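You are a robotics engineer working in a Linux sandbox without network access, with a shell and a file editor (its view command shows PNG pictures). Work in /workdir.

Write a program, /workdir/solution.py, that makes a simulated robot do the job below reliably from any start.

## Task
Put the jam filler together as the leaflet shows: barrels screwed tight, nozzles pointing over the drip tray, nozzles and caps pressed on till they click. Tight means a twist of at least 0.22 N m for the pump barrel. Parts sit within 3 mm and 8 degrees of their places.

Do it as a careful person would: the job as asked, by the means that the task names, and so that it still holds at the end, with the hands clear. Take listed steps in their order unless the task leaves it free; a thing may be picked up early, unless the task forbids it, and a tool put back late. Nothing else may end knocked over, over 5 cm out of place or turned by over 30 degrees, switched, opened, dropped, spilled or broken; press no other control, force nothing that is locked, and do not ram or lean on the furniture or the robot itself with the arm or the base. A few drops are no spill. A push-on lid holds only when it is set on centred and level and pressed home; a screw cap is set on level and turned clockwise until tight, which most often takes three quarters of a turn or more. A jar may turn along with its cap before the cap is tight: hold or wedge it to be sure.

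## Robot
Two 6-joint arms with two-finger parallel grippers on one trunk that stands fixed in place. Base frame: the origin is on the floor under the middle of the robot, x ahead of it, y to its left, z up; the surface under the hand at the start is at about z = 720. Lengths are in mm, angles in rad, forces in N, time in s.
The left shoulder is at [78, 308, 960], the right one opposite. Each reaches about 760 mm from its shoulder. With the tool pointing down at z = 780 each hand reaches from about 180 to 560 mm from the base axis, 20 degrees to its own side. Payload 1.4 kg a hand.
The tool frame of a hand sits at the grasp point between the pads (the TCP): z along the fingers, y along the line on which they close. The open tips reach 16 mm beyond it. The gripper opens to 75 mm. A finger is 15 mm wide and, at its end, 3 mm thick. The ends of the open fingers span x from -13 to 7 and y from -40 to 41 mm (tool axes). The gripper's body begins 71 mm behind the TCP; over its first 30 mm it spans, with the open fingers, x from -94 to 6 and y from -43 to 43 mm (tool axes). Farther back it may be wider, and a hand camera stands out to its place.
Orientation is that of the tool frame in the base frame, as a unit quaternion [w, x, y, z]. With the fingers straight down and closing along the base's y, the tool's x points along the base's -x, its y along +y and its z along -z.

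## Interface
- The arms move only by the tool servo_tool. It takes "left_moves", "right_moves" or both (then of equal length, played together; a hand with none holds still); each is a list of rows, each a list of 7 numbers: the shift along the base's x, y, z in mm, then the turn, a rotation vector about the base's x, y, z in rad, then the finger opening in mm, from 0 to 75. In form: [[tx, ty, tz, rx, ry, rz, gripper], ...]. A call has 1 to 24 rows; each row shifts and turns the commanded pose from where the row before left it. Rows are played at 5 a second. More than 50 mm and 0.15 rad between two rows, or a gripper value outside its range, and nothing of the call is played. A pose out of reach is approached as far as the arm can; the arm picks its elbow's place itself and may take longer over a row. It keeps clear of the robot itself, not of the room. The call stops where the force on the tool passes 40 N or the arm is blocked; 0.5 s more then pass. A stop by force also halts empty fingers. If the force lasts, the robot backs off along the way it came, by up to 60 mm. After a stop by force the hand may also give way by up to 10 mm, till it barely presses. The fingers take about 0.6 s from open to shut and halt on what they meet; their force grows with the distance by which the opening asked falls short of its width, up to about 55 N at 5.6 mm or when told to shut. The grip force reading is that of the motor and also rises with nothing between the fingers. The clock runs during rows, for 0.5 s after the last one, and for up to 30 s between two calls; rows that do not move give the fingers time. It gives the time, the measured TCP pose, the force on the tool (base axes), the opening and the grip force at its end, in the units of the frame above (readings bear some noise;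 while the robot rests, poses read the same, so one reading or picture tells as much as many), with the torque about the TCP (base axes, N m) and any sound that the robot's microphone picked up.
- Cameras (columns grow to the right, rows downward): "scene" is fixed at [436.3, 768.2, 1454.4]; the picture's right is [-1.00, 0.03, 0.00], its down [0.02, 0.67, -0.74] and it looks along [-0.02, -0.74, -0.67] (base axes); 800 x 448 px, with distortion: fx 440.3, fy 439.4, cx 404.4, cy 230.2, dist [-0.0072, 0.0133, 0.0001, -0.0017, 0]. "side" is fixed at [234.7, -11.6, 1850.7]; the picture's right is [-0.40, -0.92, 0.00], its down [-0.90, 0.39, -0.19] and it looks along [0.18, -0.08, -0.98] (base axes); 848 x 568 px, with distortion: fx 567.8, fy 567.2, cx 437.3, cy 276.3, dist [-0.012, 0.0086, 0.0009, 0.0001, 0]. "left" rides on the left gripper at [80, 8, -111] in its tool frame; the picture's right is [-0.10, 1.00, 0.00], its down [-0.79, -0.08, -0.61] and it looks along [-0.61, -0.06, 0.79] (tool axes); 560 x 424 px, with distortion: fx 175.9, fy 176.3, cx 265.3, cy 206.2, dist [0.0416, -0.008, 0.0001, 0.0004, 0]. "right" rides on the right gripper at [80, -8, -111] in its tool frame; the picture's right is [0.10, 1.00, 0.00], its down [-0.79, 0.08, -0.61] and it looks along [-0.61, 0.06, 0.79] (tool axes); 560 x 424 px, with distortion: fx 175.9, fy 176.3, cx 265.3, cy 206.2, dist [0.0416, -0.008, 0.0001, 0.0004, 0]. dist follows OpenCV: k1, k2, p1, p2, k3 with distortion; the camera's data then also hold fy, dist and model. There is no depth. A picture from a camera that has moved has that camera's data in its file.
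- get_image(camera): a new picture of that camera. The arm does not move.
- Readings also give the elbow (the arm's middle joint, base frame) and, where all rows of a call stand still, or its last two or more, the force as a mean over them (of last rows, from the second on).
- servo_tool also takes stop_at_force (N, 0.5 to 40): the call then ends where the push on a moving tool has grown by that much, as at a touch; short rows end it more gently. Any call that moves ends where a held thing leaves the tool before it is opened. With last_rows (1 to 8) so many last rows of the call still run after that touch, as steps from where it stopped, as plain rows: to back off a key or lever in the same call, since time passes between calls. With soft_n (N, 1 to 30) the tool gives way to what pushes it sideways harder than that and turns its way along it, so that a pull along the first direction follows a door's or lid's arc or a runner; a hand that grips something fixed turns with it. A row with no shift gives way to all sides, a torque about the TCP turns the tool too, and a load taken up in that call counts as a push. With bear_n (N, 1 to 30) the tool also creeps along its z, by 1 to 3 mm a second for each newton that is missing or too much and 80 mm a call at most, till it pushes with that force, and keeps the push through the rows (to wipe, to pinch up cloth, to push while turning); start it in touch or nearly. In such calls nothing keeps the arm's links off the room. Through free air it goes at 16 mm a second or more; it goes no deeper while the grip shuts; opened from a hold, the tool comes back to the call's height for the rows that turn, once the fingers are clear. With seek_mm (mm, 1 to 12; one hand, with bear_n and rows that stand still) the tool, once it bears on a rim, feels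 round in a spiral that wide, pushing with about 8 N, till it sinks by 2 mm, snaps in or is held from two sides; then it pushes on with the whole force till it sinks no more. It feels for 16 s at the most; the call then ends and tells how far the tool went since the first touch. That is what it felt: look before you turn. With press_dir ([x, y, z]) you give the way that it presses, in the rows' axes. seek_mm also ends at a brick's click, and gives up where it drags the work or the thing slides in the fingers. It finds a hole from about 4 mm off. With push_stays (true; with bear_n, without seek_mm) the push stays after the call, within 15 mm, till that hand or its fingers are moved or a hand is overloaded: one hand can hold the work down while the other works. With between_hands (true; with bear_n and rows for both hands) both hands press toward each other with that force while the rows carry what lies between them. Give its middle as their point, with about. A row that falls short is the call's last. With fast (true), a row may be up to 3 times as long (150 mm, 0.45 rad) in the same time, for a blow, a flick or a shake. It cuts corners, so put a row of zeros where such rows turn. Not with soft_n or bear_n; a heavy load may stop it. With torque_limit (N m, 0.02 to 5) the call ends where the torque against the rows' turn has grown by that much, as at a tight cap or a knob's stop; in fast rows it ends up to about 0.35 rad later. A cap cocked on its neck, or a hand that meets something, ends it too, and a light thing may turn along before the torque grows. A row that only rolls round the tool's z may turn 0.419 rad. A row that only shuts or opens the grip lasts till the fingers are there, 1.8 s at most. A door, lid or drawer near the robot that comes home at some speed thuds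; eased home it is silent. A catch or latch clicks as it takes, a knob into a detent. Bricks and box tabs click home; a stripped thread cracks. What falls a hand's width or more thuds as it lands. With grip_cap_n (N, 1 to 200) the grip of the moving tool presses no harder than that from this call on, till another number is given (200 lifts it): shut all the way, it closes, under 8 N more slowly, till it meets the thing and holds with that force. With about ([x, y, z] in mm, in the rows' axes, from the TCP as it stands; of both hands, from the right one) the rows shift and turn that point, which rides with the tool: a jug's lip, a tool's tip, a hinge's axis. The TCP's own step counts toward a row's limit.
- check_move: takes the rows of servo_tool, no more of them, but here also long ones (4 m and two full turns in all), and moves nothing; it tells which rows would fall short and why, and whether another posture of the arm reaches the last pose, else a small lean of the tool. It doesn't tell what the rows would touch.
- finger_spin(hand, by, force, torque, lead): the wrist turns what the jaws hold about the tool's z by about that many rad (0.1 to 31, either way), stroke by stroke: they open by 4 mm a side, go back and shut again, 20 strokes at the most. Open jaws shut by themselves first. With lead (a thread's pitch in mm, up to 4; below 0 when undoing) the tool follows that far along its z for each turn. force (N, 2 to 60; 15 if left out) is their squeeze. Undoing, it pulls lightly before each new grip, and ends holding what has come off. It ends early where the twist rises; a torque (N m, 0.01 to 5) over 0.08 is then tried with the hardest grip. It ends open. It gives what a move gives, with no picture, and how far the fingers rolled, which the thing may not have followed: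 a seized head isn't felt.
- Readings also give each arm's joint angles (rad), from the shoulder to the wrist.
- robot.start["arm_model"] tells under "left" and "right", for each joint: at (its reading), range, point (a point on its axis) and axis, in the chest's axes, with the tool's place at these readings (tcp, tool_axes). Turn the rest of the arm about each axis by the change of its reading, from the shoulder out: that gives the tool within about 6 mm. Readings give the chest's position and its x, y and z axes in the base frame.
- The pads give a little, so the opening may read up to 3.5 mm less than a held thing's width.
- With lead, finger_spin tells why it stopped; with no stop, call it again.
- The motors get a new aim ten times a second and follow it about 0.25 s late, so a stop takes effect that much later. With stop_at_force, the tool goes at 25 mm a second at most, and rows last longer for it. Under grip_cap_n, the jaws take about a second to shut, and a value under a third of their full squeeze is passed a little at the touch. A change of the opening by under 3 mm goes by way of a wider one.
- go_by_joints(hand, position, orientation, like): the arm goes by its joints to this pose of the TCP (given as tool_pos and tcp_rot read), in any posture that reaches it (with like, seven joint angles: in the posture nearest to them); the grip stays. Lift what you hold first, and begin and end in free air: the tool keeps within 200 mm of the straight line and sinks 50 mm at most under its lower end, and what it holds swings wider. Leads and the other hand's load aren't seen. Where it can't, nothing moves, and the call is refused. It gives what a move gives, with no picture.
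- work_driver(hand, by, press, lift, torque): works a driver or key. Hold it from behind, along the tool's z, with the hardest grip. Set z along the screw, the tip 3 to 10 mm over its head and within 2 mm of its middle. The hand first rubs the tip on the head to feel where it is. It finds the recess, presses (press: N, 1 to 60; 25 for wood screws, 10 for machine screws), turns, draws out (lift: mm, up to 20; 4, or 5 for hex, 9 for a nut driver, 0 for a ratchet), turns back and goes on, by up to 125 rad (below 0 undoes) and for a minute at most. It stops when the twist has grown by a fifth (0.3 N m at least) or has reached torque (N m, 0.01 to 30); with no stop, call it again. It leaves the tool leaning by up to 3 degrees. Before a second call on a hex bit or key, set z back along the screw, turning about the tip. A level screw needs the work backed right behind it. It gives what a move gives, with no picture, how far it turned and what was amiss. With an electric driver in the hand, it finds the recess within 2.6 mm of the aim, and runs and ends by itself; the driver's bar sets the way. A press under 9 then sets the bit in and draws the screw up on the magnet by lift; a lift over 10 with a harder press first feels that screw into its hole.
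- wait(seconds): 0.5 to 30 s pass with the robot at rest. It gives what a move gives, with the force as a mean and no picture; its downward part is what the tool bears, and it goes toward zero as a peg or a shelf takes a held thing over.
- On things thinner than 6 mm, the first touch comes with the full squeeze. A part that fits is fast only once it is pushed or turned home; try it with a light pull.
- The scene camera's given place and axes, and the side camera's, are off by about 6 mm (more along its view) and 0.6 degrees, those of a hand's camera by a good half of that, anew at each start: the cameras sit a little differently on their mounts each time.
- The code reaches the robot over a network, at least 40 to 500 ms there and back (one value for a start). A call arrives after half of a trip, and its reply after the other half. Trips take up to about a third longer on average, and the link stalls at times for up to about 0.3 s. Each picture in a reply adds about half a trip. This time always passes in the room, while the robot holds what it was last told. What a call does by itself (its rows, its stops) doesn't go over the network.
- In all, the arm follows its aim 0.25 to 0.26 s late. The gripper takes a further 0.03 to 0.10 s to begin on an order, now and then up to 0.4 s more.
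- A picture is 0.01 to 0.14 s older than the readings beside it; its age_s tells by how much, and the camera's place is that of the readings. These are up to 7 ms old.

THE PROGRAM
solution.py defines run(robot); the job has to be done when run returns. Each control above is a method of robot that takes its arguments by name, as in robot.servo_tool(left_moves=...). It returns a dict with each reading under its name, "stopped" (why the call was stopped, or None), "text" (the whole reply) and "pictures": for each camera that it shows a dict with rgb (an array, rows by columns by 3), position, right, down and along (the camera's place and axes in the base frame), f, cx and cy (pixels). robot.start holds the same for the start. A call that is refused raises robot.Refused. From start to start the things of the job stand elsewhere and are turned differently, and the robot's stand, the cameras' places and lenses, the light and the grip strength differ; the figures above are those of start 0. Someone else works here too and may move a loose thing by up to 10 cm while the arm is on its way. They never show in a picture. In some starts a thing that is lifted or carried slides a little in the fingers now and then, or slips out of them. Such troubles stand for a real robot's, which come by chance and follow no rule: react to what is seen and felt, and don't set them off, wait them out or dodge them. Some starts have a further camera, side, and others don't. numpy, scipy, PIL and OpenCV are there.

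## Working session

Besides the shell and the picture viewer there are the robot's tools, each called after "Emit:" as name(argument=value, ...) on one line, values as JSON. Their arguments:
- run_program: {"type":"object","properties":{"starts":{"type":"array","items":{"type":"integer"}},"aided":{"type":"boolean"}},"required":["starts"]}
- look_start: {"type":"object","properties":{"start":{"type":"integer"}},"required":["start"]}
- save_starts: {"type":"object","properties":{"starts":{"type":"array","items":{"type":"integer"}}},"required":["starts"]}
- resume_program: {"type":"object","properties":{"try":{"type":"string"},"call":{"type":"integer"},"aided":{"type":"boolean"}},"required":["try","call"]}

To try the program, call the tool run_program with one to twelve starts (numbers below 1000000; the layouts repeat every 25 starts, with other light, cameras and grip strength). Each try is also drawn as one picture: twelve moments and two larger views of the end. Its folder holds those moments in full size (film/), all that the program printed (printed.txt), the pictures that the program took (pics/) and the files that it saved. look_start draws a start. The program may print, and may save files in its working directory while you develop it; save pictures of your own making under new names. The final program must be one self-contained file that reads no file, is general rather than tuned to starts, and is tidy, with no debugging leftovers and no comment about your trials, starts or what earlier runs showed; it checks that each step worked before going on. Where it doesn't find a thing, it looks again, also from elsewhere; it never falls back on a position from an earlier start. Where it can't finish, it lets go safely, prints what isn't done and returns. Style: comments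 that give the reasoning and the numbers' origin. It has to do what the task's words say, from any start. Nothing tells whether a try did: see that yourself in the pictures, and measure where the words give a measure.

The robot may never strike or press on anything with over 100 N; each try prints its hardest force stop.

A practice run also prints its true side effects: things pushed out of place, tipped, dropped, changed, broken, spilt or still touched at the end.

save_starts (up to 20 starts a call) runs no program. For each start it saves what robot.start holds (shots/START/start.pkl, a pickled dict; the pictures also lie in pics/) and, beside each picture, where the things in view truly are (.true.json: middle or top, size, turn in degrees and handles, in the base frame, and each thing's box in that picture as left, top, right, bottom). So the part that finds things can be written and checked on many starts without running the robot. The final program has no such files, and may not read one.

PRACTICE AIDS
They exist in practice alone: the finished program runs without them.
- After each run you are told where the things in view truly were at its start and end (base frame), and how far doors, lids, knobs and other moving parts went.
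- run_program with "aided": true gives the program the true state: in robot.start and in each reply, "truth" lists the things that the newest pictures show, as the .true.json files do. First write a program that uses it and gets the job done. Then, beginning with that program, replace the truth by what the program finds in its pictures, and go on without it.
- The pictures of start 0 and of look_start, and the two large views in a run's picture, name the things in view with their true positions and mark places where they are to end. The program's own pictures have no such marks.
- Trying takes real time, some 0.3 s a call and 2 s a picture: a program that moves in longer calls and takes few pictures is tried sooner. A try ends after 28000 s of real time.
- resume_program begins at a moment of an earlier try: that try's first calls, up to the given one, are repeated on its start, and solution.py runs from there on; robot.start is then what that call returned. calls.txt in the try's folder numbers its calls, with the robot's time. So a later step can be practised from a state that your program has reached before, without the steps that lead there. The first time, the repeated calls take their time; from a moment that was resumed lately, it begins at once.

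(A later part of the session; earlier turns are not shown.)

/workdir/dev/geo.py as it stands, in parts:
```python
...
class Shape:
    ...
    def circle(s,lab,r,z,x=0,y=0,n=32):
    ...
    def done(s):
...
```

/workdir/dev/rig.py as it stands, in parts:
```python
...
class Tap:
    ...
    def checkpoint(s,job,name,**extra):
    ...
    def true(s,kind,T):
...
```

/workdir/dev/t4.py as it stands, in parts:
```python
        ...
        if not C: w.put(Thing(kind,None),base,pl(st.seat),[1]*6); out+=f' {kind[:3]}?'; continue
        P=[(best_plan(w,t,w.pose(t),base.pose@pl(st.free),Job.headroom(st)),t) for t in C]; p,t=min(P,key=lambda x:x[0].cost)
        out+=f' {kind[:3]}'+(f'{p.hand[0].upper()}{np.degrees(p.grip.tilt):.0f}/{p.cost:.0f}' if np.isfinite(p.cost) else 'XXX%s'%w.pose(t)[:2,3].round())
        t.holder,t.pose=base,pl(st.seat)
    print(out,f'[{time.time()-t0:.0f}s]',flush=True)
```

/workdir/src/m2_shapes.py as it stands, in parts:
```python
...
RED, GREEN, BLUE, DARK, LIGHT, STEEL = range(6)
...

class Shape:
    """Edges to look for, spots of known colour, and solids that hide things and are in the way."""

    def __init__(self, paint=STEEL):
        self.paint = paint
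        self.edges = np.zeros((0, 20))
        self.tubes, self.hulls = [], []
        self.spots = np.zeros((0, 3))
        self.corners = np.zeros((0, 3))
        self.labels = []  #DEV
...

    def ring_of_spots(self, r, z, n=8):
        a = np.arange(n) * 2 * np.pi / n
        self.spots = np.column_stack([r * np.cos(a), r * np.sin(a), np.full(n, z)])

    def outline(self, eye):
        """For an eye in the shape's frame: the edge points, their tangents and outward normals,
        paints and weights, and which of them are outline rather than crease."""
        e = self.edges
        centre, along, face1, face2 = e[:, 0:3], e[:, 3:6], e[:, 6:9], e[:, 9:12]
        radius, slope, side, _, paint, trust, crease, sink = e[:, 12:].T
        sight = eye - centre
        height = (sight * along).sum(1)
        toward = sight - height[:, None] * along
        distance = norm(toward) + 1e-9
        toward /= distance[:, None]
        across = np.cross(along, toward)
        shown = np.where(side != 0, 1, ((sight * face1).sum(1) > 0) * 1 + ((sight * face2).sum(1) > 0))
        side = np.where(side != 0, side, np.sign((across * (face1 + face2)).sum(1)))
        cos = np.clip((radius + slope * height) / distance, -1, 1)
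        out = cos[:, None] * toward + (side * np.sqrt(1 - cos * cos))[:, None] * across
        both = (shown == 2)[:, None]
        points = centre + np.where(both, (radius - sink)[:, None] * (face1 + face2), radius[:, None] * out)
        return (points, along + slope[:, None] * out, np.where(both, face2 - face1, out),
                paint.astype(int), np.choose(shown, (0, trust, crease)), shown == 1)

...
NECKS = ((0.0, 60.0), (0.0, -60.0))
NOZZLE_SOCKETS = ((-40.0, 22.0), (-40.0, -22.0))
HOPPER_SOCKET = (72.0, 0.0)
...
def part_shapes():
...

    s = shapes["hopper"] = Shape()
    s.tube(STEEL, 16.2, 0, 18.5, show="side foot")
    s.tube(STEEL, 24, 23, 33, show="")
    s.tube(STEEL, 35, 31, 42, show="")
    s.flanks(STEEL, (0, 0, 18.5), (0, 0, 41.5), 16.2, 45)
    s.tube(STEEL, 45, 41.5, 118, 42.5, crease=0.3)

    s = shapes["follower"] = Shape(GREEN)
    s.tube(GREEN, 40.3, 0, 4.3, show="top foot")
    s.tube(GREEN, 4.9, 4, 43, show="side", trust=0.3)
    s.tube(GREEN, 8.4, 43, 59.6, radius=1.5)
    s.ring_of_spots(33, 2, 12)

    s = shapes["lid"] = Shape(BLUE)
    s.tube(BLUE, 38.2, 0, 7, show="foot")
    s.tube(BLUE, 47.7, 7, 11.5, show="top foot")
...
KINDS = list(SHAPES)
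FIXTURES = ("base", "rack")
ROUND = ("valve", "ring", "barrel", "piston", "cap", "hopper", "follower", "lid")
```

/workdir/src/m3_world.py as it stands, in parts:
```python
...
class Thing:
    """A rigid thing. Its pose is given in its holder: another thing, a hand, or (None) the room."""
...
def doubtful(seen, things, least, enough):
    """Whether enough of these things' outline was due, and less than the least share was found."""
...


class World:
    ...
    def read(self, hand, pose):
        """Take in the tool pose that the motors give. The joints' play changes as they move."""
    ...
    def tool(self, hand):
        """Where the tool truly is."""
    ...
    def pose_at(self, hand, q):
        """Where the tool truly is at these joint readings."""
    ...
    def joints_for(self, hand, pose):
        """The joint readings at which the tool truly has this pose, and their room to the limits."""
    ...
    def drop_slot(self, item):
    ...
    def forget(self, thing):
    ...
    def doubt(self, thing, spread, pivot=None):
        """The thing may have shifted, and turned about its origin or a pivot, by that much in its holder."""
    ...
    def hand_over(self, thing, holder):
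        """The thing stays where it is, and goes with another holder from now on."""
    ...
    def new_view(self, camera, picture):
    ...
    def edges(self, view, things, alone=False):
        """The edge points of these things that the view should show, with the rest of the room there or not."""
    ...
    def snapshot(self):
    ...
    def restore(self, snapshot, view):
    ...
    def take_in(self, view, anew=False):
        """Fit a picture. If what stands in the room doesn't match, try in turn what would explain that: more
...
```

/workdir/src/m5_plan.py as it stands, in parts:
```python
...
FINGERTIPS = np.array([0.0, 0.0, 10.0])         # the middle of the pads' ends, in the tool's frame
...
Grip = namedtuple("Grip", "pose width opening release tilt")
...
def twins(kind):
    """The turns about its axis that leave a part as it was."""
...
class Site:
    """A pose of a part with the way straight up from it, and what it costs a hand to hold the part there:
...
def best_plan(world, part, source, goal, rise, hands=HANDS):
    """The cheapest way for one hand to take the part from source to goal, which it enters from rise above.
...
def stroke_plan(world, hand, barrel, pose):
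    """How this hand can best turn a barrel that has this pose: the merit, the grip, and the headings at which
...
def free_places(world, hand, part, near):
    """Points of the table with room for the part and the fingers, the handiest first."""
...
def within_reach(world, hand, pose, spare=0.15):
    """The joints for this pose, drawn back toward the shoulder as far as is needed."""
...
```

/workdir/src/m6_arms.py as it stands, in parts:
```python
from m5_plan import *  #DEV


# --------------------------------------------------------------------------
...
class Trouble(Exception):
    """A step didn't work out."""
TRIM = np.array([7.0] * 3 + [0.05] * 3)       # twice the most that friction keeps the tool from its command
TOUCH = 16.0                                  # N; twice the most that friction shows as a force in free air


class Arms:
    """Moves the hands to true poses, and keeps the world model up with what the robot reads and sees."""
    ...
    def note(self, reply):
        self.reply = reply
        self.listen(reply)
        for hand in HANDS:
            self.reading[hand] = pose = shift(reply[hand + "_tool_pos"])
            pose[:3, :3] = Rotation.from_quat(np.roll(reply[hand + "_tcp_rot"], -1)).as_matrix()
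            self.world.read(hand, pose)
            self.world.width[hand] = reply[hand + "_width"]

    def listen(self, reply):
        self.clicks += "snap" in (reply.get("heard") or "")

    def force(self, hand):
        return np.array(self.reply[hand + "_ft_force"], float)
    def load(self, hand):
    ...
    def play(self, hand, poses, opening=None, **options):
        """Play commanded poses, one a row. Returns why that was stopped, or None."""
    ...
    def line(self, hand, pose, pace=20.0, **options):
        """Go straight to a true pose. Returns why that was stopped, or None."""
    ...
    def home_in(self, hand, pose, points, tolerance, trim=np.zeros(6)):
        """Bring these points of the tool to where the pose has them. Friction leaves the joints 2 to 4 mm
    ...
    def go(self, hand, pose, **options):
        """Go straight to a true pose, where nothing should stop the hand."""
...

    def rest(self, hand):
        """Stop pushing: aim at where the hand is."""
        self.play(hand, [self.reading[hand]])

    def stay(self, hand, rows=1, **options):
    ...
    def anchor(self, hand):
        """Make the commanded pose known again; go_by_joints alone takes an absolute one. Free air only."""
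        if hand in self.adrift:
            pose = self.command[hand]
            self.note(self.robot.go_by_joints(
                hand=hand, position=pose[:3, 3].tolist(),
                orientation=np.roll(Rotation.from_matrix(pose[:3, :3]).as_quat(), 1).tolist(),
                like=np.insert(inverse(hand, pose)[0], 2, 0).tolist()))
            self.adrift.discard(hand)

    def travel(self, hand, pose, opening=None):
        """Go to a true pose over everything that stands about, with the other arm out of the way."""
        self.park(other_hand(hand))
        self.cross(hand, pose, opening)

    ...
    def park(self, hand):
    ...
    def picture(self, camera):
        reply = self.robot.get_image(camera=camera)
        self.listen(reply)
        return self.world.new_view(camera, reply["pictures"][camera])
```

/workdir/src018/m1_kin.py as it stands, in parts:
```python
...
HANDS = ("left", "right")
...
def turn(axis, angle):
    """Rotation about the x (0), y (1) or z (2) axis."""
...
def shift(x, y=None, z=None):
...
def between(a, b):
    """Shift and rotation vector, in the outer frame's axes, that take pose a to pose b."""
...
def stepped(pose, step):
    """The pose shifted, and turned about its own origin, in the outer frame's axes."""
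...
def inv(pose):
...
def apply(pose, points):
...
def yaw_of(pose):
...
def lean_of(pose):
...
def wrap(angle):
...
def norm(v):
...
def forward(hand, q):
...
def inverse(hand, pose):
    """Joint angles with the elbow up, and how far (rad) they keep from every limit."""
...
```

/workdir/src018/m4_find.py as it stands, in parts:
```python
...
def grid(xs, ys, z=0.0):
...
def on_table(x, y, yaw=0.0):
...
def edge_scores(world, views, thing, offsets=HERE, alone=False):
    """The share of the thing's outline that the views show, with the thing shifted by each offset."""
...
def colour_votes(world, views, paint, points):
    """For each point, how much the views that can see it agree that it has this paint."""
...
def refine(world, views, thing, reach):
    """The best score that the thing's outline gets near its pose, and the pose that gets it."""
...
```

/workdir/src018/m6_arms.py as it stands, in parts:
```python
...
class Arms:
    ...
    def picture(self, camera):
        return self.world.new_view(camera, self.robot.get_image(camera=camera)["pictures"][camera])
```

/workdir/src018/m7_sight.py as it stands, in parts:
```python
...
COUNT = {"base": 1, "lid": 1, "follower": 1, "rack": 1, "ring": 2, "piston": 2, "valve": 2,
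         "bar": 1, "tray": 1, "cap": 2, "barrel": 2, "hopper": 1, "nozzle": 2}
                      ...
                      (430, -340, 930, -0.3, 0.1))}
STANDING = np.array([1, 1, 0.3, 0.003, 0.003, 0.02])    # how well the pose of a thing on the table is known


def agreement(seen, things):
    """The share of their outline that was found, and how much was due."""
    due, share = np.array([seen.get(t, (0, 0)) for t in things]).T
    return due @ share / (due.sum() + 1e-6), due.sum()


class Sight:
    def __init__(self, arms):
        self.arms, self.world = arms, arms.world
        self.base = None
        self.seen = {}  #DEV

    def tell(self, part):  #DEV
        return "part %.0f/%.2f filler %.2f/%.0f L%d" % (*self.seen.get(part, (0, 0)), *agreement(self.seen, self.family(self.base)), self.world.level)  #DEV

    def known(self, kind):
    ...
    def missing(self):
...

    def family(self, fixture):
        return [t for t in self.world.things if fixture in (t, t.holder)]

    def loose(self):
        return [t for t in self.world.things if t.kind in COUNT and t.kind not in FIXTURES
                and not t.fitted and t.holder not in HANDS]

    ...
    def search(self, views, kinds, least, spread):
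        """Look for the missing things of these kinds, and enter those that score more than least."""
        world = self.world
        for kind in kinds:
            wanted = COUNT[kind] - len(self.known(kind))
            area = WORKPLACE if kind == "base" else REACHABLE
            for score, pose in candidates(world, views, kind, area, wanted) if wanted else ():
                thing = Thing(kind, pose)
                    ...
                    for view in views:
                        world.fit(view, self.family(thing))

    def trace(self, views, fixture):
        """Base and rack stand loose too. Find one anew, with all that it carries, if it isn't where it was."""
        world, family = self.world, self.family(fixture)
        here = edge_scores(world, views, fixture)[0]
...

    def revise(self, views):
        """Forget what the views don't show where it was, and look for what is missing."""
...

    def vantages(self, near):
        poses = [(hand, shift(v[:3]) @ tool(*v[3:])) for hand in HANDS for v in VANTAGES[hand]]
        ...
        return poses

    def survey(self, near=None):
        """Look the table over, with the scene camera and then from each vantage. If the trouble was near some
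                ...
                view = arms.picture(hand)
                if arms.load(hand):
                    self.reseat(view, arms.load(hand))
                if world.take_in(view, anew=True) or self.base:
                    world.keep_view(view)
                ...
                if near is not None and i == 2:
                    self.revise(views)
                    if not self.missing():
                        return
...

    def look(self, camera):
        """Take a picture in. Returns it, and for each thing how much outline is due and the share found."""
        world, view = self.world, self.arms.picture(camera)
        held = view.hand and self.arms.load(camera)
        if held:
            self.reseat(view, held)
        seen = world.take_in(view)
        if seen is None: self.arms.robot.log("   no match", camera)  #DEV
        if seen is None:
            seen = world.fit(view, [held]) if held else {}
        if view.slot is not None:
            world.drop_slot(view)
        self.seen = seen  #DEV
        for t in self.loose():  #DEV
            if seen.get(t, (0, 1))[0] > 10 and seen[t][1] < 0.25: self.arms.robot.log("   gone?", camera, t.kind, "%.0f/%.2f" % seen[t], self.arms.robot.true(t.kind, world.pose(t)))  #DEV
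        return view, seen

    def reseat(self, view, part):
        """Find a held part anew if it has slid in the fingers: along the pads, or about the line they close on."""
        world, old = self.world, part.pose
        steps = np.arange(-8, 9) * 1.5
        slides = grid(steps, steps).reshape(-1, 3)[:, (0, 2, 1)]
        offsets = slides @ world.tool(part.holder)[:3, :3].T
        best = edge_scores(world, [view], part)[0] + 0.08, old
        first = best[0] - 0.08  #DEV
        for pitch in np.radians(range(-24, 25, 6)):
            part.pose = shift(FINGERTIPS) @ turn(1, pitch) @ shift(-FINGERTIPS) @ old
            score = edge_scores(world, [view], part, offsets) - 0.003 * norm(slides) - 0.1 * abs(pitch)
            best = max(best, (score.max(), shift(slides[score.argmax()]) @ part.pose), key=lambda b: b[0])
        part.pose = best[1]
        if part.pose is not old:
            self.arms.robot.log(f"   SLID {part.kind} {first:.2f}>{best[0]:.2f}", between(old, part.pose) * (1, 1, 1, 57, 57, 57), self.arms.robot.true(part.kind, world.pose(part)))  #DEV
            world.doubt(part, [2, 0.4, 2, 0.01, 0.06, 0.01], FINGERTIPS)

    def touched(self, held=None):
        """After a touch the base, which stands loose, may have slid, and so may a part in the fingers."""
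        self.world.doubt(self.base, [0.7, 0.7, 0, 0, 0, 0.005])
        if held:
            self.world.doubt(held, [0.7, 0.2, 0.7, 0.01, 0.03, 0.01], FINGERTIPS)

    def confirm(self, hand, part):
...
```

```bash
cd /workdir/src; cat > /workdir/dev/ed.py <<'E'
def sub(path,old,new):
    path=path if path.startswith('/') else '/workdir/src/'+path
    s=open(path).read(); assert s.count(old)==1,(path,old,s.count(old))
    open(path,'w').write(s.replace(old,new))
def span(path,a,b,new):
    """replace from the start of a up to (not including) b"""
    path=path if path.startswith('/') else '/workdir/src/'+path
    s=open(path).read(); assert s.count(a)==1,(path,a,s.count(a)); i=s.index(a); j=len(s) if b is None else s.index(b,i+1)
    open(path,'w').write(s[:i]+new+s[j:])
E
PYTHONPATH=/workdir/dev python - <<'E'
from ed import *
sub('m6_arms.py','''        self.reply = reply
        self.listen(reply)
''','''        self.reply = reply
        self.clicks += "snap" in (reply.get("heard") or "")
''')
sub('m6_arms.py','''    def listen(self, reply):
        self.clicks += "snap" in (reply.get("heard") or "")

''','')
sub('m6_arms.py','''        reply = self.robot.get_image(camera=camera)
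        self.listen(reply)
        return self.world.new_view(camera, reply["pictures"][camera])
''','''        return self.world.new_view(camera, self.robot.get_image(camera=camera)["pictures"][camera])
''')
sub('m6_arms.py','''    def rest(self, hand):
''','''    def lower(self, hand, pose, trim=np.zeros(6)):
        """Go down to a true pose, or till something bears the hand. Friction can leave it 8 mm above its command.
        The arm gives 1 mm for 1.5 N, so short ways need no guard against force."""
        for extra in (0, 3, 6, 9):
            height = self.world.tool(hand)[2, 3] - pose[2, 3]
            if height < 1.5 or extra and self.force(hand)[2] > BORNE:
                break
            guard = {"stop_at_force": 9} if height > 14 else {}
            self.line(hand, shift(0, 0, -extra) @ stepped(pose, trim), pace=5 if guard else 3, **guard)

    def rest(self, hand):
''')
sub('m6_arms.py','''TOUCH = 16.0                                  # N; twice the most that friction shows as a force in free air
''','''TOUCH = 16.0                                  # N; twice the most that friction shows as a force in free air
BORNE = 6.5                                   # N; more than it shows upward
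''')
span('m6_arms.py','''            pose = self.command[hand]
            self.note(self.robot.go_by_joints(''','''    def travel(''','''            pose = self.command[hand]
            with suppress(self.robot.Refused):      # at the very end of its reach; the guess has to do then
                self.note(self.robot.go_by_joints(
                    hand=hand, position=pose[:3, 3].tolist(),
                    orientation=np.roll(Rotation.from_matrix(pose[:3, :3]).as_quat(), 1).tolist(),
                    like=np.insert(inverse(hand, pose)[0], 2, 0).tolist()))
                self.adrift.discard(hand)

''')
sub('m6_arms.py','from m5_plan import *  #DEV\n','from m5_plan import *  #DEV\nfrom contextlib import suppress\n')

# ---- m7
sub('m7_sight.py','FIXTURES = ("base", "rack")\n','')
span('m7_sight.py','def agreement(seen, things):','class Sight:','')
sub('m7_sight.py','''        self.base = None
        self.seen = {}  #DEV
''','''        self.base = None
        self.queried = set()        # the loose things that have once been taken for moved
        self.seen = {}  #DEV
''')
sub('m7_sight.py','*agreement(self.seen, self.family(self.base))','*agreement(self.seen, self.world.family(self.base))')
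span('m7_sight.py','    def family(self, fixture):','    def loose(self):','')
sub('m7_sight.py','world.fit(view, self.family(thing))','world.fit(view, world.family(thing))')
sub('m7_sight.py','world, family = self.world, self.family(fixture)','world, family = self.world, self.world.family(fixture)')
span('m7_sight.py','    def revise(self, views):','    def vantages(self, near):','''    def evidence(self, views, thing):
        """How much of a thing the views should show (in 4 px of edge), and how well they do, from 0 to 1."""
        world = self.world
        due = sum(world.edges(view, [thing]).weight.sum() for view in views)
        if thing.kind == "valve" and thing.holder is not None:
            # Down in its neck a valve shows only the top of its knob; higher up it would cover the rim.
            knob, rim = (colour_votes(world, views, GREEN, apply(world.pose(thing), circle(r, z, 12)))
                         for r, z in ((3.5, 20), (14.5, 21.5)))
            self.arms.robot.log("   valve", knob.mean().round(2), np.sort(rim)[-3:].mean().round(2))  #DEV
            return due, knob.mean() - np.sort(rim)[-3:].mean()
        return due, edge_scores(world, views, thing)[0] * (due + 6) / (due + 1e-6)

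    def revise(self, views, sockets):
        """Forget what the views don't show where it was, and look for what is missing: first in the sockets
        (kind, and pose on the base) that it may have dropped into."""
        world = self.world
        for fixture in self.known("base") + self.known("rack"):
            self.trace(views, fixture)
        for thing in self.loose():
            due, score = self.evidence(views, thing)
            if score < 0.42: self.arms.robot.log(f"   weak {thing.kind} {due:.0f}/{score:.2f}", self.arms.robot.true(thing.kind, self.world.pose(thing)))  #DEV
            if due > 8 and score < 0.33:
                world.forget(thing)
        for kind, pose in sockets:
            if kind in self.missing():
                thing = world.put(Thing(kind, None), self.base, pose, SEATED)
                for view in views:
                    world.fit(view, [thing])
                due, score = self.evidence(views, thing)
                self.arms.robot.log(f"   socket {kind} {due:.0f}/{score:.2f}", self.arms.robot.true(thing.kind, self.world.pose(thing)))  #DEV
                if due < 8 or score < 0.42:
                    world.forget(thing)
        self.search(views, COUNT, 0.4, 5)

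''')
sub('m7_sight.py','''how well the pose of a thing on the table is known
''','''how well the pose of a thing on the table is known
SEATED = np.array([1, 1, 2, 0.02, 0.02, 0.03])          # and that of a part just let go in its place
''')
sub('m7_sight.py','def survey(self, near=None):','def survey(self, near=None, sockets=()):')
sub('m7_sight.py','''                if arms.load(hand):
                    self.reseat(view, arms.load(hand))
''','')
sub('m7_sight.py','''                    self.revise(views)
                    if not''','''                    self.revise(views, sockets)
                    if not''')
sub('m7_sight.py','''            self.revise(views)
        finally:''','''            self.revise(views, sockets)
        finally:''')
span('m7_sight.py','    def look(self, camera):',None,'''    def look(self, camera):
        """Take a picture in. Returns it, and for each thing how much outline is due and the share found."""
        world, view = self.world, self.arms.picture(camera)
        held = view.hand and self.arms.load(camera)
        seen = world.take_in(view)
        if seen is None: self.arms.robot.log("   no match", camera)  #DEV
        if seen is None:
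            seen = world.fit(view, [held]) if held else {}
        if held and seen[held][1] < 0.7:
            self.reseat(view, seen, held)
        if view.slot is not None:
            world.drop_slot(view)
        self.seen = seen  #DEV
        return view, seen

    def try_pose(self, view, seen, thing, pose, spread, pivot=None):
        """Try another pose in its holder for a thing, and keep it if it fits the picture clearly better."""
        world, (was_due, was_found) = self.world, seen.get(thing, (0, 0))
        before = world.snapshot()
        old = thing.pose  #DEV
        thing.pose = pose
        world.doubt(thing, spread, pivot)
        due, found = world.fit(view, [thing])[thing]
        if found > max(0.5, was_found + 0.1) and due > 0.7 * was_due:
            self.arms.robot.log(f"   {'SLID' if pivot is not None else 'SHIFTED'} {thing.kind} {was_due:.0f}/{was_found:.2f}>{due:.0f}/{found:.2f}", between(old, thing.pose) * (1, 1, 1, 57, 57, 57), self.arms.robot.true(thing.kind, world.pose(thing)))  #DEV
            seen[thing] = due, found
        else:
            world.restore(before, view)

    def reseat(self, view, seen, part):
        """Find a held part anew if it has slid in the fingers: along the pads, or about the line they close on."""
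        world, old = self.world, part.pose
        steps = np.arange(-8, 9) * 1.5
        slides = grid(steps, steps).reshape(-1, 3)[:, (0, 2, 1)]
        offsets = slides @ world.tool(part.holder)[:3, :3].T
        best = edge_scores(world, [view], part)[0] + 0.04, old
        for pitch in np.radians(range(-24, 25, 6)):
            part.pose = shift(FINGERTIPS) @ turn(1, pitch) @ shift(-FINGERTIPS) @ old
            score = edge_scores(world, [view], part, offsets) - 0.003 * norm(slides) - 0.1 * abs(pitch)
            best = max(best, (score.max(), shift(slides[score.argmax()]) @ part.pose), key=lambda b: b[0])
        part.pose = old
        if best[1] is not old:
            self.try_pose(view, seen, part, best[1], [2, 0.4, 2, 0.01, 0.06, 0.01], FINGERTIPS)

    def touched(self, held=None):
        """After a touch the base, which stands loose, may have slid, and so may a part in the fingers."""
        self.world.doubt(self.base, [0.7, 0.7, 0, 0, 0, 0.005])
        if held:
            self.world.doubt(held, [0.7, 0.2, 0.7, 0.01, 0.03, 0.01], FINGERTIPS)

    def confirm(self, hand, part):
        """Make sure that a loose part is where the hand is about to take it."""
        world = self.world
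        world.doubt(part, STANDING * (1, 1, 0, 0, 0, 0.5))
        view, seen = self.look(hand)
        score, pose = refine(world, [view], part, 24)
        if score > edge_scores(world, [view], part)[0] + 0.08:
            self.try_pose(view, seen, part, inv(world.pose(part.holder)) @ pose, STANDING * (3, 3, 1, 1, 1, 2))
        if agreement(seen, [part])[0] < 0.5: self.arms.robot.log("  LOW", part.kind, self.tell(part), f"refined {score:.2f}", between(world.pose(part), pose)[:2], self.arms.robot.true(part.kind, pose))  #DEV
        if agreement(seen, [part])[0] < 0.42:
            if part.holder is None:
                world.forget(part)
            raise Trouble(f"the {part.kind} isn't where it was")
        return view, seen

    def check_table(self, view, seen):
        """Make sure that nothing loose in the picture has been moved, since it might now be in the way."""
        for thing in self.loose():
            if thing not in self.queried and doubtful(seen, [thing], 0.25, 10):
                score = refine(self.world, [view], thing, 9)[0]
                self.arms.robot.log("   gone?", view.hand, thing.kind, "%.0f/%.2f" % seen[thing], f"{score:.2f}", self.arms.robot.true(thing.kind, self.world.pose(thing)))  #DEV
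                if score < 0.28:
                    self.queried.add(thing)
                    raise Trouble(f"the {thing.kind} isn't where it was")

    def check_hold(self, hand, part):
        """See how the part sits in the fingers. Returns what was seen."""
        self.world.doubt(part, [0.2, 0.05, 0.2, 0.002, 0.01, 0.002], FINGERTIPS)
        seen = self.look(hand)[1]
        if agreement(seen, [part])[0] < 0.5: self.arms.robot.log("  LOW held", part.kind, self.tell(part), self.arms.robot.true(part.kind, self.world.pose(part)))  #DEV
        return seen

    def check_filler(self, seen):
        """Make sure that the filler is where it is thought to be."""
        if agreement(seen, self.world.family(self.base))[0] < 0.35:
            raise Trouble("the filler isn't where it was")
''')
# ---- m2: a circle helper
span('m2_shapes.py','    def ring_of_spots(self, r, z, n=8):','    def outline(self, eye):','')
s=open('/workdir/src/m2_shapes.py').read()
import re
s=re.sub(r's\.ring_of_spots\((.*)\)',r's.spots = circle(\1)',s)
s=s.replace('''class Shape:
''','''def circle(r, z, n=8):
    a = np.arange(n) * 2 * np.pi / n
    return np.column_stack([r * np.cos(a), r * np.sin(a), np.full(n, z)])


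class Shape:
''')
open('/workdir/src/m2_shapes.py','w').write(s)
E
cat > /workdir/src/m8_job.py <<'E'
from m7_sight import *  #DEV


# --------------------------------------------------------------------------
# The job
# --------------------------------------------------------------------------

# A step of the leaflet: the part, its place on the base, and the heights of its foot over the table
# when it sits, when it first meets what it goes into, and when it is let go.
Step = namedtuple("Step", "kind at seat entry free")
STEPS = ([Step("tray", (-89.0, 0.0), 11, 17, 12)]
         + [Step("nozzle", at, 46, 59, 46) for at in NOZZLE_SOCKETS]
         + [Step("valve", at, 44.5, 66, 57) for at in NECKS]     # lower down the fingers would wedge in the neck
         + [Step("ring", at, 44.5, 66, 46.5) for at in NECKS]
         + [Step("barrel", at, 61.5, 66, 61.5) for at in NECKS]  # so far on top of the thread
         + [Step("piston", at, 66.5, 122.5, 69) for at in NECKS]
         + [Step("bar", (0.0, 0.0), 141.3, 164.5, 142)]
         + [Step("cap", at, 149.5, 164.5, 149.5) for at in NECKS]
         + [Step("hopper", HOPPER_SOCKET, 44.5, 64, 46), Step("follower", HOPPER_SOCKET, 90.5, 162.5, 98),
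            Step("lid", HOPPER_SOCKET, 155.5, 162.5, 155.5)])
CLICKS = ("nozzle", "cap")
SCREWED_HOME, PITCH = 52.5, 3.0     # the height of a tight barrel's foot, and how far it sinks in a turn
ROD_TIP = (0.0, 0.0, 98.0)
DOWNWARD = [0, 0, -1]
FULL_GRIP = 200
ATTEMPTS = 8


class BadHold(Trouble):
    """The part should be put down and taken anew."""


class Job:
    def __init__(self, robot):
        self.arms = Arms(robot)
        self.world, self.sight = self.arms.world, Sight(self.arms)
        self.fitted = {}                # step: the part that sits there
        self.hand = self.grip = None    # the hand at work, and how it holds its part

    # ---- where things belong

    def seated(self, kind, at=None):
        return [part for step, part in self.fitted.items() if step.kind == kind and at in (None, step.at)]

    def place(self, step, height):
        """The part's pose in the base's frame with its foot at this height. Pistons and hopper have play,
        so what goes onto them is aimed at them as they stand."""
        if step.kind in ("bar", "cap"):
            tips = [apply(p.pose, ROD_TIP) for p in self.seated("piston", step.at if step.kind == "cap" else None)]
            along = tips[0] - tips[-1]
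            return shift(*np.mean(tips, 0)[:2], height) @ turn(2, np.arctan2(along[1], along[0]))
        if step.kind in ("follower", "lid"):
            hopper = self.seated("hopper")[0].pose
            return shift(*apply(hopper, (0, 0, height - hopper[2, 3]))[:2], height)
        return shift(*step.at, height) @ turn(2, np.pi / 2 if step.kind == "tray" else 0)

    def goal(self, step, height):
        return self.world.pose(self.sight.base) @ self.place(step, height)

    def on_base(self, part):
        return inv(self.world.pose(self.sight.base)) @ self.world.pose(part)

    def sits(self, step, part):
        """Whether the part is in its place: by the task's 3 mm and 8 degrees, and 1 mm for what the cameras miss."""
        pose, place = self.on_base(part), self.place(step, step.seat)
        skew = 0 if part.kind in ROUND else np.abs(wrap(yaw_of(place @ twins(part.kind)) - yaw_of(pose))).min()
        return norm((pose - place)[:3, 3]) < 4 and max(lean_of(pose), skew) < np.radians(8)

    def report(self, tag, step, part):  #DEV
        T = self.on_base(part); d = between(self.place(step, T[2, 3]), T); r = self.arms.reply; h = part.holder  #DEV
        self.arms.robot.log(f"  {tag} t{r['time_s']:.0f} off{d[:2]} z{T[2, 3]:.1f} lean{np.degrees(T[:2, 2])}" + ("" if part.kind in ROUND else f" yaw{np.degrees(wrap(2 * d[5]) / 2):.1f}"), self.sight.tell(part), f"F{r[h + '_ft_force']} w{r[h + '_width']}" if h in HANDS else "", r.get("heard", ""), "|", self.arms.robot.true(part.kind, self.world.pose(part)))  #DEV

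    # ---- taking up and putting down

    def take(self, part, plan):
        arms, world, hand, grip = self.arms, self.world, plan.hand, plan.grip

        def above(height):
            return shift(0, 0, height) @ world.pose(part) @ plan.take @ grip.pose

        self.hand, self.grip = hand, grip
        arms.travel(hand, above(50), grip.opening)
        self.sight.check_table(*self.sight.confirm(hand, part))
        self.sight.check_table(*self.sight.look("scene"))
        arms.go(hand, above(16))
        self.sight.confirm(hand, part)
        arms.home_in(hand, above(0), [FINGERTIPS], 1.6)
        arms.stay(hand, opening=0, grip_cap_n=FULL_GRIP)
        # The pads give, so the opening reads up to 3.5 mm less than the part's width.
        if not max(grip.width - 4, 0.8) < world.width[hand] < grip.width + 3:
            arms.stay(hand, opening=grip.opening)
            raise Trouble(f"the {part.kind} wasn't gripped as meant")
        # The pads have centred the part and turned it parallel to themselves; the rest of its pose is as it was.
        meant, found = inv(grip.pose), inv(world.tool(hand)) @ world.pose(part) @ plan.take
        held = apply(grip.pose, FINGERTIPS)
        pivot = apply(found, held) * (1, 0, 1)
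        pose = turn(1, between(meant, found)[4]) @ meant
        world.put(part, hand, shift(pivot - apply(pose, held)) @ pose, np.zeros(6))
        world.doubt(part, [1, 0.4, 1, 0.02, 0.03, 0.02], pivot)
        arms.rise(hand, 45)
        self.sight.check_hold(hand, part)

    def way_to_hold(self, part, pose, rise):
        """Which twin of the part in hand is best set down at this pose, as it is held; None if none can be."""
        held = Grip(inv(part.pose), *self.grip[1:])
        cost, twin = Site(self.world, self.hand, part, pose, rise, [held], slack=4).best(0, held.release)
        return twin if np.isfinite(cost) else None

    def put_down(self, part):
        """Stand the part in hand on a free spot of the table."""
        arms, world, hand = self.arms, self.world, self.hand
        for spot in free_places(world, hand, part, world.tool(hand)[:3, 3]):
            pose = on_table(*spot[:2], 0 if part.kind in ROUND else yaw_of(world.pose(part)))
            twin = self.way_to_hold(part, shift(0, 0, 3) @ pose, 35)
            if twin is not None:
                break
        else:
            raise Trouble(f"there is no room to put the {part.kind} down")

        def above(height):
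            return shift(0, 0, height) @ pose @ twin @ inv(part.pose)

        arms.travel(hand, above(40))
        self.sight.check_hold(hand, part)
        arms.go(hand, above(10), pace=8)
        arms.lower(hand, above(-3))
        arms.rest(hand)
        arms.stay(hand, opening=self.grip.release)
        world.put(part, None, on_table(*world.pose(part)[:2, 3], yaw_of(world.pose(part))), STANDING * (2, 2, 1, 1, 1, 2))
        arms.rise(hand, 45)
        self.sight.confirm(hand, part)

    # ---- setting in

    @staticmethod
    def passage(step):
        """The lowest height at which the arm has to be free with the part, and how far up from there."""
        return step.free + 2, max(step.entry + 20 - step.free, 35)

    def bring(self, step, part):
        """Carry the part over its place. Returns which of its twins is to be set in."""
        lowest, rise = self.passage(step)
        twin = self.way_to_hold(part, self.goal(step, lowest), rise)
        if twin is None:
            raise BadHold(f"the {part.kind} can't be set in as it is held")
        self.arms.travel(self.hand, self.goal(step, step.entry + 22) @ twin @ inv(part.pose))
        self.sight.check_filler(self.sight.check_hold(self.hand, part))
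        self.report("brought", step, part)  #DEV
        return twin

    def line_up(self, step, part, aim):
        """Bring the part just over the rim. All fits have about a millimetre of play, so the aim has to be
        better than that. Returns the command's trim."""
        arms, hand = self.arms, self.hand
        ends = [(-60.0, 0, 0), (60.0, 0, 0)] if step.kind == "bar" else [(0.0, 0, 0)]
        arms.line(hand, aim(step.entry + 8), pace=8)
        arms.anchor(hand)
        self.sight.check_filler(self.sight.check_hold(hand, part))
        trim = arms.home_in(hand, aim(step.entry + 3.5), apply(part.pose, ends), 1.5)
        self.sight.check_hold(hand, part)
        self.report("by hand", step, part)  #DEV
        return arms.home_in(hand, aim(step.entry + 2.5), apply(part.pose, ends), 0.7, trim)

    def insert(self, step, part, twin):
        """Get the part past the rim and down. If it catches, feel round for the hole; failing that,
        back off and aim anew."""
        arms, world, hand, clicks = self.arms, self.world, self.hand, self.arms.clicks

        def aim(height):
            return self.goal(step, height) @ twin @ inv(part.pose)

        def foot():
            return self.on_base(part)[2, 3]

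        past_rim = step.entry - 3.5     # a rim that holds the part up bends the arm, which reads as 2 mm of way
        for attempt in range(4):
            trim = self.line_up(step, part, aim)
            self.report("aimed", step, part)  #DEV
            arms.lower(hand, aim(max(step.entry - 7, step.free - 2)), trim)
            self.report("pushed", step, part)  #DEV
            # Feeling round ends with the part right down, which for a valve drives the fingers into the neck.
            if foot() > past_rim and (step.kind != "valve" or attempt > 1):
                arms.stay(hand, 3, bear_n=4, seek_mm=4, press_dir=DOWNWARD)
                trim = np.zeros(6)
                self.report("sought", step, part)  #DEV
            if foot() < past_rim and step.kind in CLICKS:
                for force in (14, 20, 28):
                    if arms.clicks == clicks:
                        arms.stay(hand, 8, bear_n=force, press_dir=DOWNWARD)
                        self.report(f"pressed {force}", step, part)  #DEV
            elif foot() < step.free - 4:
                arms.line(hand, shift(0, 0, step.free - foot()) @ world.tool(hand))
            elif foot() < past_rim:
                arms.lower(hand, aim(step.free), trim)
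                self.report("lowered", step, part)  #DEV
            # The hand is to rest where it is, or it would spring aside as it opens.
            arms.rest(hand)
            self.sight.touched(part)
            if step.kind in CLICKS and arms.clicks > clicks:
                return
            self.sight.check_hold(hand, part)
            self.report("rested", step, part)  #DEV
            # What needs no click drops the last of the way by itself, so less will do after a failure.
            allowed = min(3 * (1 if step.kind in CLICKS else attempt + 1), (step.entry - step.free) / 2)
            if foot() < step.free + allowed and norm((self.on_base(part) - self.place(step, 0))[:2, 3]) < 4:
                return
            for piston in self.seated("piston") if step.kind in ("bar", "cap") else ():
                world.doubt(piston, [0.5, 0.5, 0, 0.01, 0.01, 0])
        raise BadHold(f"the {part.kind} doesn't go in")

    def leave(self, step, part, twin):
        """Let the part go, and see that it sits."""
        arms, world, hand = self.arms, self.world, self.hand
        arms.stay(hand, opening=self.grip.release)
        world.put(part, self.sight.base, self.place(step, step.seat) @ twin, SEATED)
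        part.fitted = True
        self.sight.touched()
        try:
            for _ in range(2):
                arms.rise(hand, 40)
                due, score = self.sight.evidence([self.sight.look(hand)[0]], part)
                self.report(f"left {due:.0f}/{score:.2f}", step, part)  #DEV
                if due > 8 and score > 0.33 and self.sits(step, part):
                    self.fitted[step] = part
                    return
            raise Trouble(f"the {part.kind} doesn't sit in its place")
        except Trouble:
            world.forget(part)
            raise

    def fit_part(self, step):
        world = self.world
        if not self.held():
            loose = [t for t in self.sight.loose() if t.kind == step.kind]
            if not loose:
                raise Trouble(f"the {step.kind} isn't to be seen")
            lowest, rise = self.passage(step)
            plans = [(best_plan(world, t, world.pose(t), self.goal(step, lowest), rise), t) for t in loose]
            plan, part = min(plans, key=lambda p: p[0].cost)
            if not plan.hand:
                raise Trouble(f"there is no way to get the {step.kind} to its place")
            self.arms.robot.log(f"### {STEPS.index(step)} {step.kind} {plan.hand} tilt {np.degrees(plan.grip.tilt):.0f} cost {plan.cost:.1f} at", world.pose(part)[:3, 3])  #DEV
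            self.take(part, plan)
        part = self.held()
        twin = self.bring(step, part)
        self.insert(step, part, twin)
        self.leave(step, part, twin)

    def held(self):
        return self.hand and self.arms.load(self.hand)

    # ---- screwing

    def tighten(self, step):
        """Turn the barrel down, stroke by stroke. The arms reach it only leaning, so the whole hand swings
        round its axis. It is tight when it is down and the twist stops two strokes running."""
        arms, world, part = self.arms, self.world, self.fitted[step]
        plans = [(stroke_plan(world, hand, part, self.goal(step, SCREWED_HOME)), hand) for hand in HANDS]
        (_, grip, first, last), hand = max(plans, key=lambda p: p[0][0] + 0.3 * (p[1] == self.hand))
        if grip is None:
            raise Trouble("there is no room to turn the barrel")
        self.arms.robot.log(f"### screw {hand} tilt {np.degrees(grip.tilt):.0f} from {np.degrees(first):.0f} to {np.degrees(last):.0f}")  #DEV

        def at(heading):
            # 2 mm deeper in the pads than for carrying, lest its corners wedge it out at their edge
            return self.goal(step, part.pose[2, 3]) @ turn(2, heading) @ shift(2, 0, 0) @ grip.pose

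        def heading():
            return yaw_of(inv(self.goal(step, 0)) @ world.tool(hand) @ inv(grip.pose))

        def swing(to, **options):
            angles = np.linspace(heading(), to, int(abs(to - heading()) / 0.12) + 2)[1:]
            return arms.play(hand, [forward(hand, world.joints_for(hand, at(a))[0]) for a in angles], **options)

        def stroke(start, end):
            arms.line(hand, at(heading()))
            if swing(start):
                raise Trouble("the hand met something beside the barrel")
            arms.anchor(hand)
            self.sight.touched()
            self.sight.check_filler(self.sight.look(hand)[1])
            arms.go(hand, at(start))
            # The pads slip at about 0.4 N m under 22 N, which spares the thread and doesn't turn the base along.
            arms.stay(hand, 3, opening=0, grip_cap_n=22)
            if not grip.width - 4 < world.width[hand] < grip.width + 3:
                raise Trouble("the barrel wasn't gripped as meant")
            stopped = swing(end, torque_limit=0.26)
            self.report(f"stroke {np.degrees(start - heading()):.0f} M{arms.reply[hand + '_torque'][2]} {(stopped or '')[30:70]}", step, part)  #DEV
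            sunk = min(PITCH * (start - heading()) / (2 * np.pi), max(part.pose[2, 3] - SCREWED_HOME, 0))
            part.pose = shift(0, 0, -sunk) @ part.pose
            world.doubt(part, [0, 0, 0.6, 0, 0, 0])
            arms.stay(hand, opening=grip.opening)
            return "torque" in (stopped or "")

        self.hand, self.grip = hand, grip
        arms.travel(hand, shift(0, 0, 45) @ at((first + last) / 2), grip.opening)
        self.sight.check_filler(self.sight.look(hand)[1])
        arms.go(hand, at((first + last) / 2), pace=10)
        stops = 0
        for _ in range(int(30 / (first - last)) + 4):       # the thread has three turns; allow for half as much again
            stops = stops + 1 if stroke(first, last) else 0
            if stops >= 2 and part.pose[2, 3] < SCREWED_HOME + 4:
                arms.rise(hand, 45)
                self.sight.look(hand)
                self.report("tight", step, part)  #DEV
                return
            if stops == 2:      # it binds too early, so it has caught askew: turn it back
                stroke(last, first)
                stops = 0
        raise Trouble("the barrel doesn't get tight")

    # ---- the whole

    def get_clear(self):
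        """Take the hand up from whatever it was doing. A part that doesn't come along is let go."""
        arms, world, hand, part = self.arms, self.world, self.hand, self.held()
        arms.rest(hand)
        if part:
            goal = world.pose_at(hand, within_reach(world, hand, shift(0, 0, 60) @ world.tool(hand), 0.02))
            if not arms.line(hand, goal, stop_at_force=TOUCH):
                return
            world.forget(part)
        if not arms.opening[hand]:
            arms.stay(hand, opening=min(world.width[hand] + 9, 75))
        arms.rise(hand, 45)

    def recover(self, step, trouble):
        """Get the hand clear, and see how things stand now. A part that has slipped may have dropped home."""
        near = self.world.tool(self.hand)[:3, 3] if self.hand else None
        if self.hand:
            self.get_clear()
        vacant = [s for s in STEPS if s.kind == step.kind and s not in self.fitted and self.sight.base]
        self.sight.survey(near, [(s.kind, self.place(s, s.seat)) for s in vacant])
        for other in vacant:
            for part in self.sight.loose():
                if part.kind == other.kind and self.sits(other, part):
                    self.world.hand_over(part, self.sight.base)
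                    self.fitted[other], part.fitted = part, True
        if isinstance(trouble, BadHold) and self.held() and step.kind != "nozzle":      # a nozzle can't stand
            self.put_down(self.held())

    def carry_out(self, step):
        """Do a step, with a new look round after each failure. Returns whether it is done."""
        trouble = None
        for _ in range(ATTEMPTS):
            try:
                if trouble or not self.sight.base:
                    self.recover(step, trouble)
                if not self.sight.base:
                    raise Trouble("the filler's base isn't to be seen")
                if step not in self.fitted:
                    self.fit_part(step)
                if step.kind == "barrel":
                    self.tighten(step)
                return True
            except Trouble as error:
                self.arms.robot.trouble(error, step.kind)  #DEV
                print(f"{step.kind}: {error}")
                trouble = error
        return False

    def withdraw(self):
        """Put down what is still held, and take both hands clear."""
        if self.hand:
            with suppress(Trouble):
                self.get_clear()
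            with suppress(Trouble):
                if self.held():
                    self.put_down(self.held())
        for hand in HANDS:
            with suppress(Trouble):
                self.arms.park(hand)

    def run(self):
        for i, step in enumerate(STEPS):
            self.arms.robot.checkpoint(self, f"{i}")  #DEV
            if not self.carry_out(step):
                print("Not done:", ", ".join(s.kind for s in STEPS[i:]))
                break
        self.withdraw()
E
cd /workdir/dev; sed -i 's/best_plan(w,t,w.pose(t),base.pose@pl(st.free),Job.headroom(st))/best_plan(w,t,w.pose(t),base.pose@pl(Job.passage(st)[0]),Job.passage(st)[1])/' t4.py; export OMP_NUM_THREADS=1 OPENBLAS_NUM_THREADS=1; python t4.py 18 22; python -m pyflakes ../src/m8_job.py 2>&1 | grep -v "may be undefined" | head
```

```text
18 [465.   0.] traR0/2 nozR30/1 nozR35/2 valL5/2 valL20/2 rinL5/3 rinL35/7 barL10/0 barL25/0 pisL25/5 pisR45/6 barR25/1 capL15/1 capL25/1 hopR30/1 folR35/1 lidL35/1 [13s]
22 [565.  50.] traR10/2 nozR30/1 nozR35/2 valL20/2 valL30/3 rinL20/3 rinL30/3 barL30/1 barL55/2 pisL30/5 pisL50/7 barL35/1 capL25/1 capR35/1 hopR55/2 folR55/6 lidL45/2 [8s]
python3.13: No module named pyflakes
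```

```bash
cd /workdir/dev; export OMP_NUM_THREADS=1 OPENBLAS_NUM_THREADS=1
sed -i 's/t.holder,t.pose=base,pl(st.seat)/t.holder,t.pose=base,pl(SCREWED_HOME if kind=="barrel" else st.seat)/' t4.py
cat > lint.py <<'E'
"""undefined globals / unknown self attributes / unused names"""
import sys,ast,builtins,symtable,glob,re
src=open(sys.argv[1]).read() if len(sys.argv)>1 else ''.join(re.sub(r'(?m)^from m\d.*$','',open(p).read()) for p in sorted(glob.glob('/workdir/src/m*.py')))
top=symtable.symtable(src,'x','exec'); defined={s.get_name() for s in top.get_symbols() if s.is_assigned() or s.is_imported() or s.is_namespace()}
used=set()
def walk(t):
    for s in t.get_symbols():
        if s.is_referenced() and (s.is_global() or t is top):
            used.add(s.get_name())
            if s.get_name() not in defined and not hasattr(builtins,s.get_name()): print('undefined',s.get_name(),'in',t.get_name())
        if t is not top and t.get_type()=='function' and s.is_local() and not s.is_referenced() and s.get_name() not in('_','self') and not any(s.get_name() in [x.get_name() for x in c.get_symbols()] for c in t.get_children()): print('unused local',s.get_name(),'in',t.get_name())
    for c in t.get_children(): walk(c)
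walk(top); print('unused globals',sorted(defined-used))
tree=ast.parse(src); loads={n.attr for n in ast.walk(tree) if isinstance(n,ast.Attribute) and isinstance(n.ctx,ast.Load)}; stores={n.attr for n in ast.walk(tree) if isinstance(n,ast.Attribute) and isinstance(n.ctx,ast.Store)}
meth={f.name for c in ast.walk(tree) if isinstance(c,ast.ClassDef) for f in c.body if isinstance(f,ast.FunctionDef)}
print('unused methods',sorted(m for m in meth-loads if not m.startswith('__')),'unused attrs',sorted(stores-loads))
own={n.attr for n in ast.walk(tree) if isinstance(n,ast.Attribute) and ast.unparse(n.value).split('.')[-1] in('self','arms','world','sight','view')}
print('unknown',sorted(own-meth-stores))
E
python lint.py; python t4.py 18; wc -l ../src/*.py
```

```text
unused local .0 in genexpr
unused local uv in gradient
unused local shade in slopes
unused local .0 in genexpr
unused local .0 in genexpr
unused local seen in agreement
unused local .0 in genexpr
unused local due in fit
unused local got in fit
unused local .0 in genexpr
unused local fixture in family
unused local world in by_colour
unused local views in by_colour
unused local .0 in genexpr
unused local .0 in genexpr
unused local frames in parked
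unused local opening in finger_balls
unused local y in finger_balls
unused local hang in route
unused local floor in route
unused local .0 in genexpr
unused local .0 in genexpr
unused local .0 in genexpr
unused local start in play
unused local kind in known
unused local .0 in genexpr
unused local .0 in genexpr
unused local kind in seated
unused local at in seated
unused local lowest in fit_part
unused local rise in fit_part
unused local .0 in genexpr
unused globals ['Job', 'parked']
unused methods ['run'] unused attrs ['labels', 'last', 'rgb']
unknown []
18 [465.   0.] traR0/2 nozR30/1 nozR35/2 valL5/2 valL20/2 rinL5/3 rinL35/7 barL10/0 barL25/0 pisL15/1 pisR45/2 barR25/1 capL15/1 capL25/1 hopR30/1 folR35/1 lidL35/1 [10s]
   145 ../src/m1_kin.py
   313 ../src/m2_shapes.py
   485 ../src/m3_world.py
   137 ../src/m4_find.py
   245 ../src/m5_plan.py
   171 ../src/m6_arms.py
   242 ../src/m7_sight.py
   380 ../src/m8_job.py
  2118 total
```

```bash
cd /workdir; rm -rf src020; cp -r src src020
```

```text
(no output)
```

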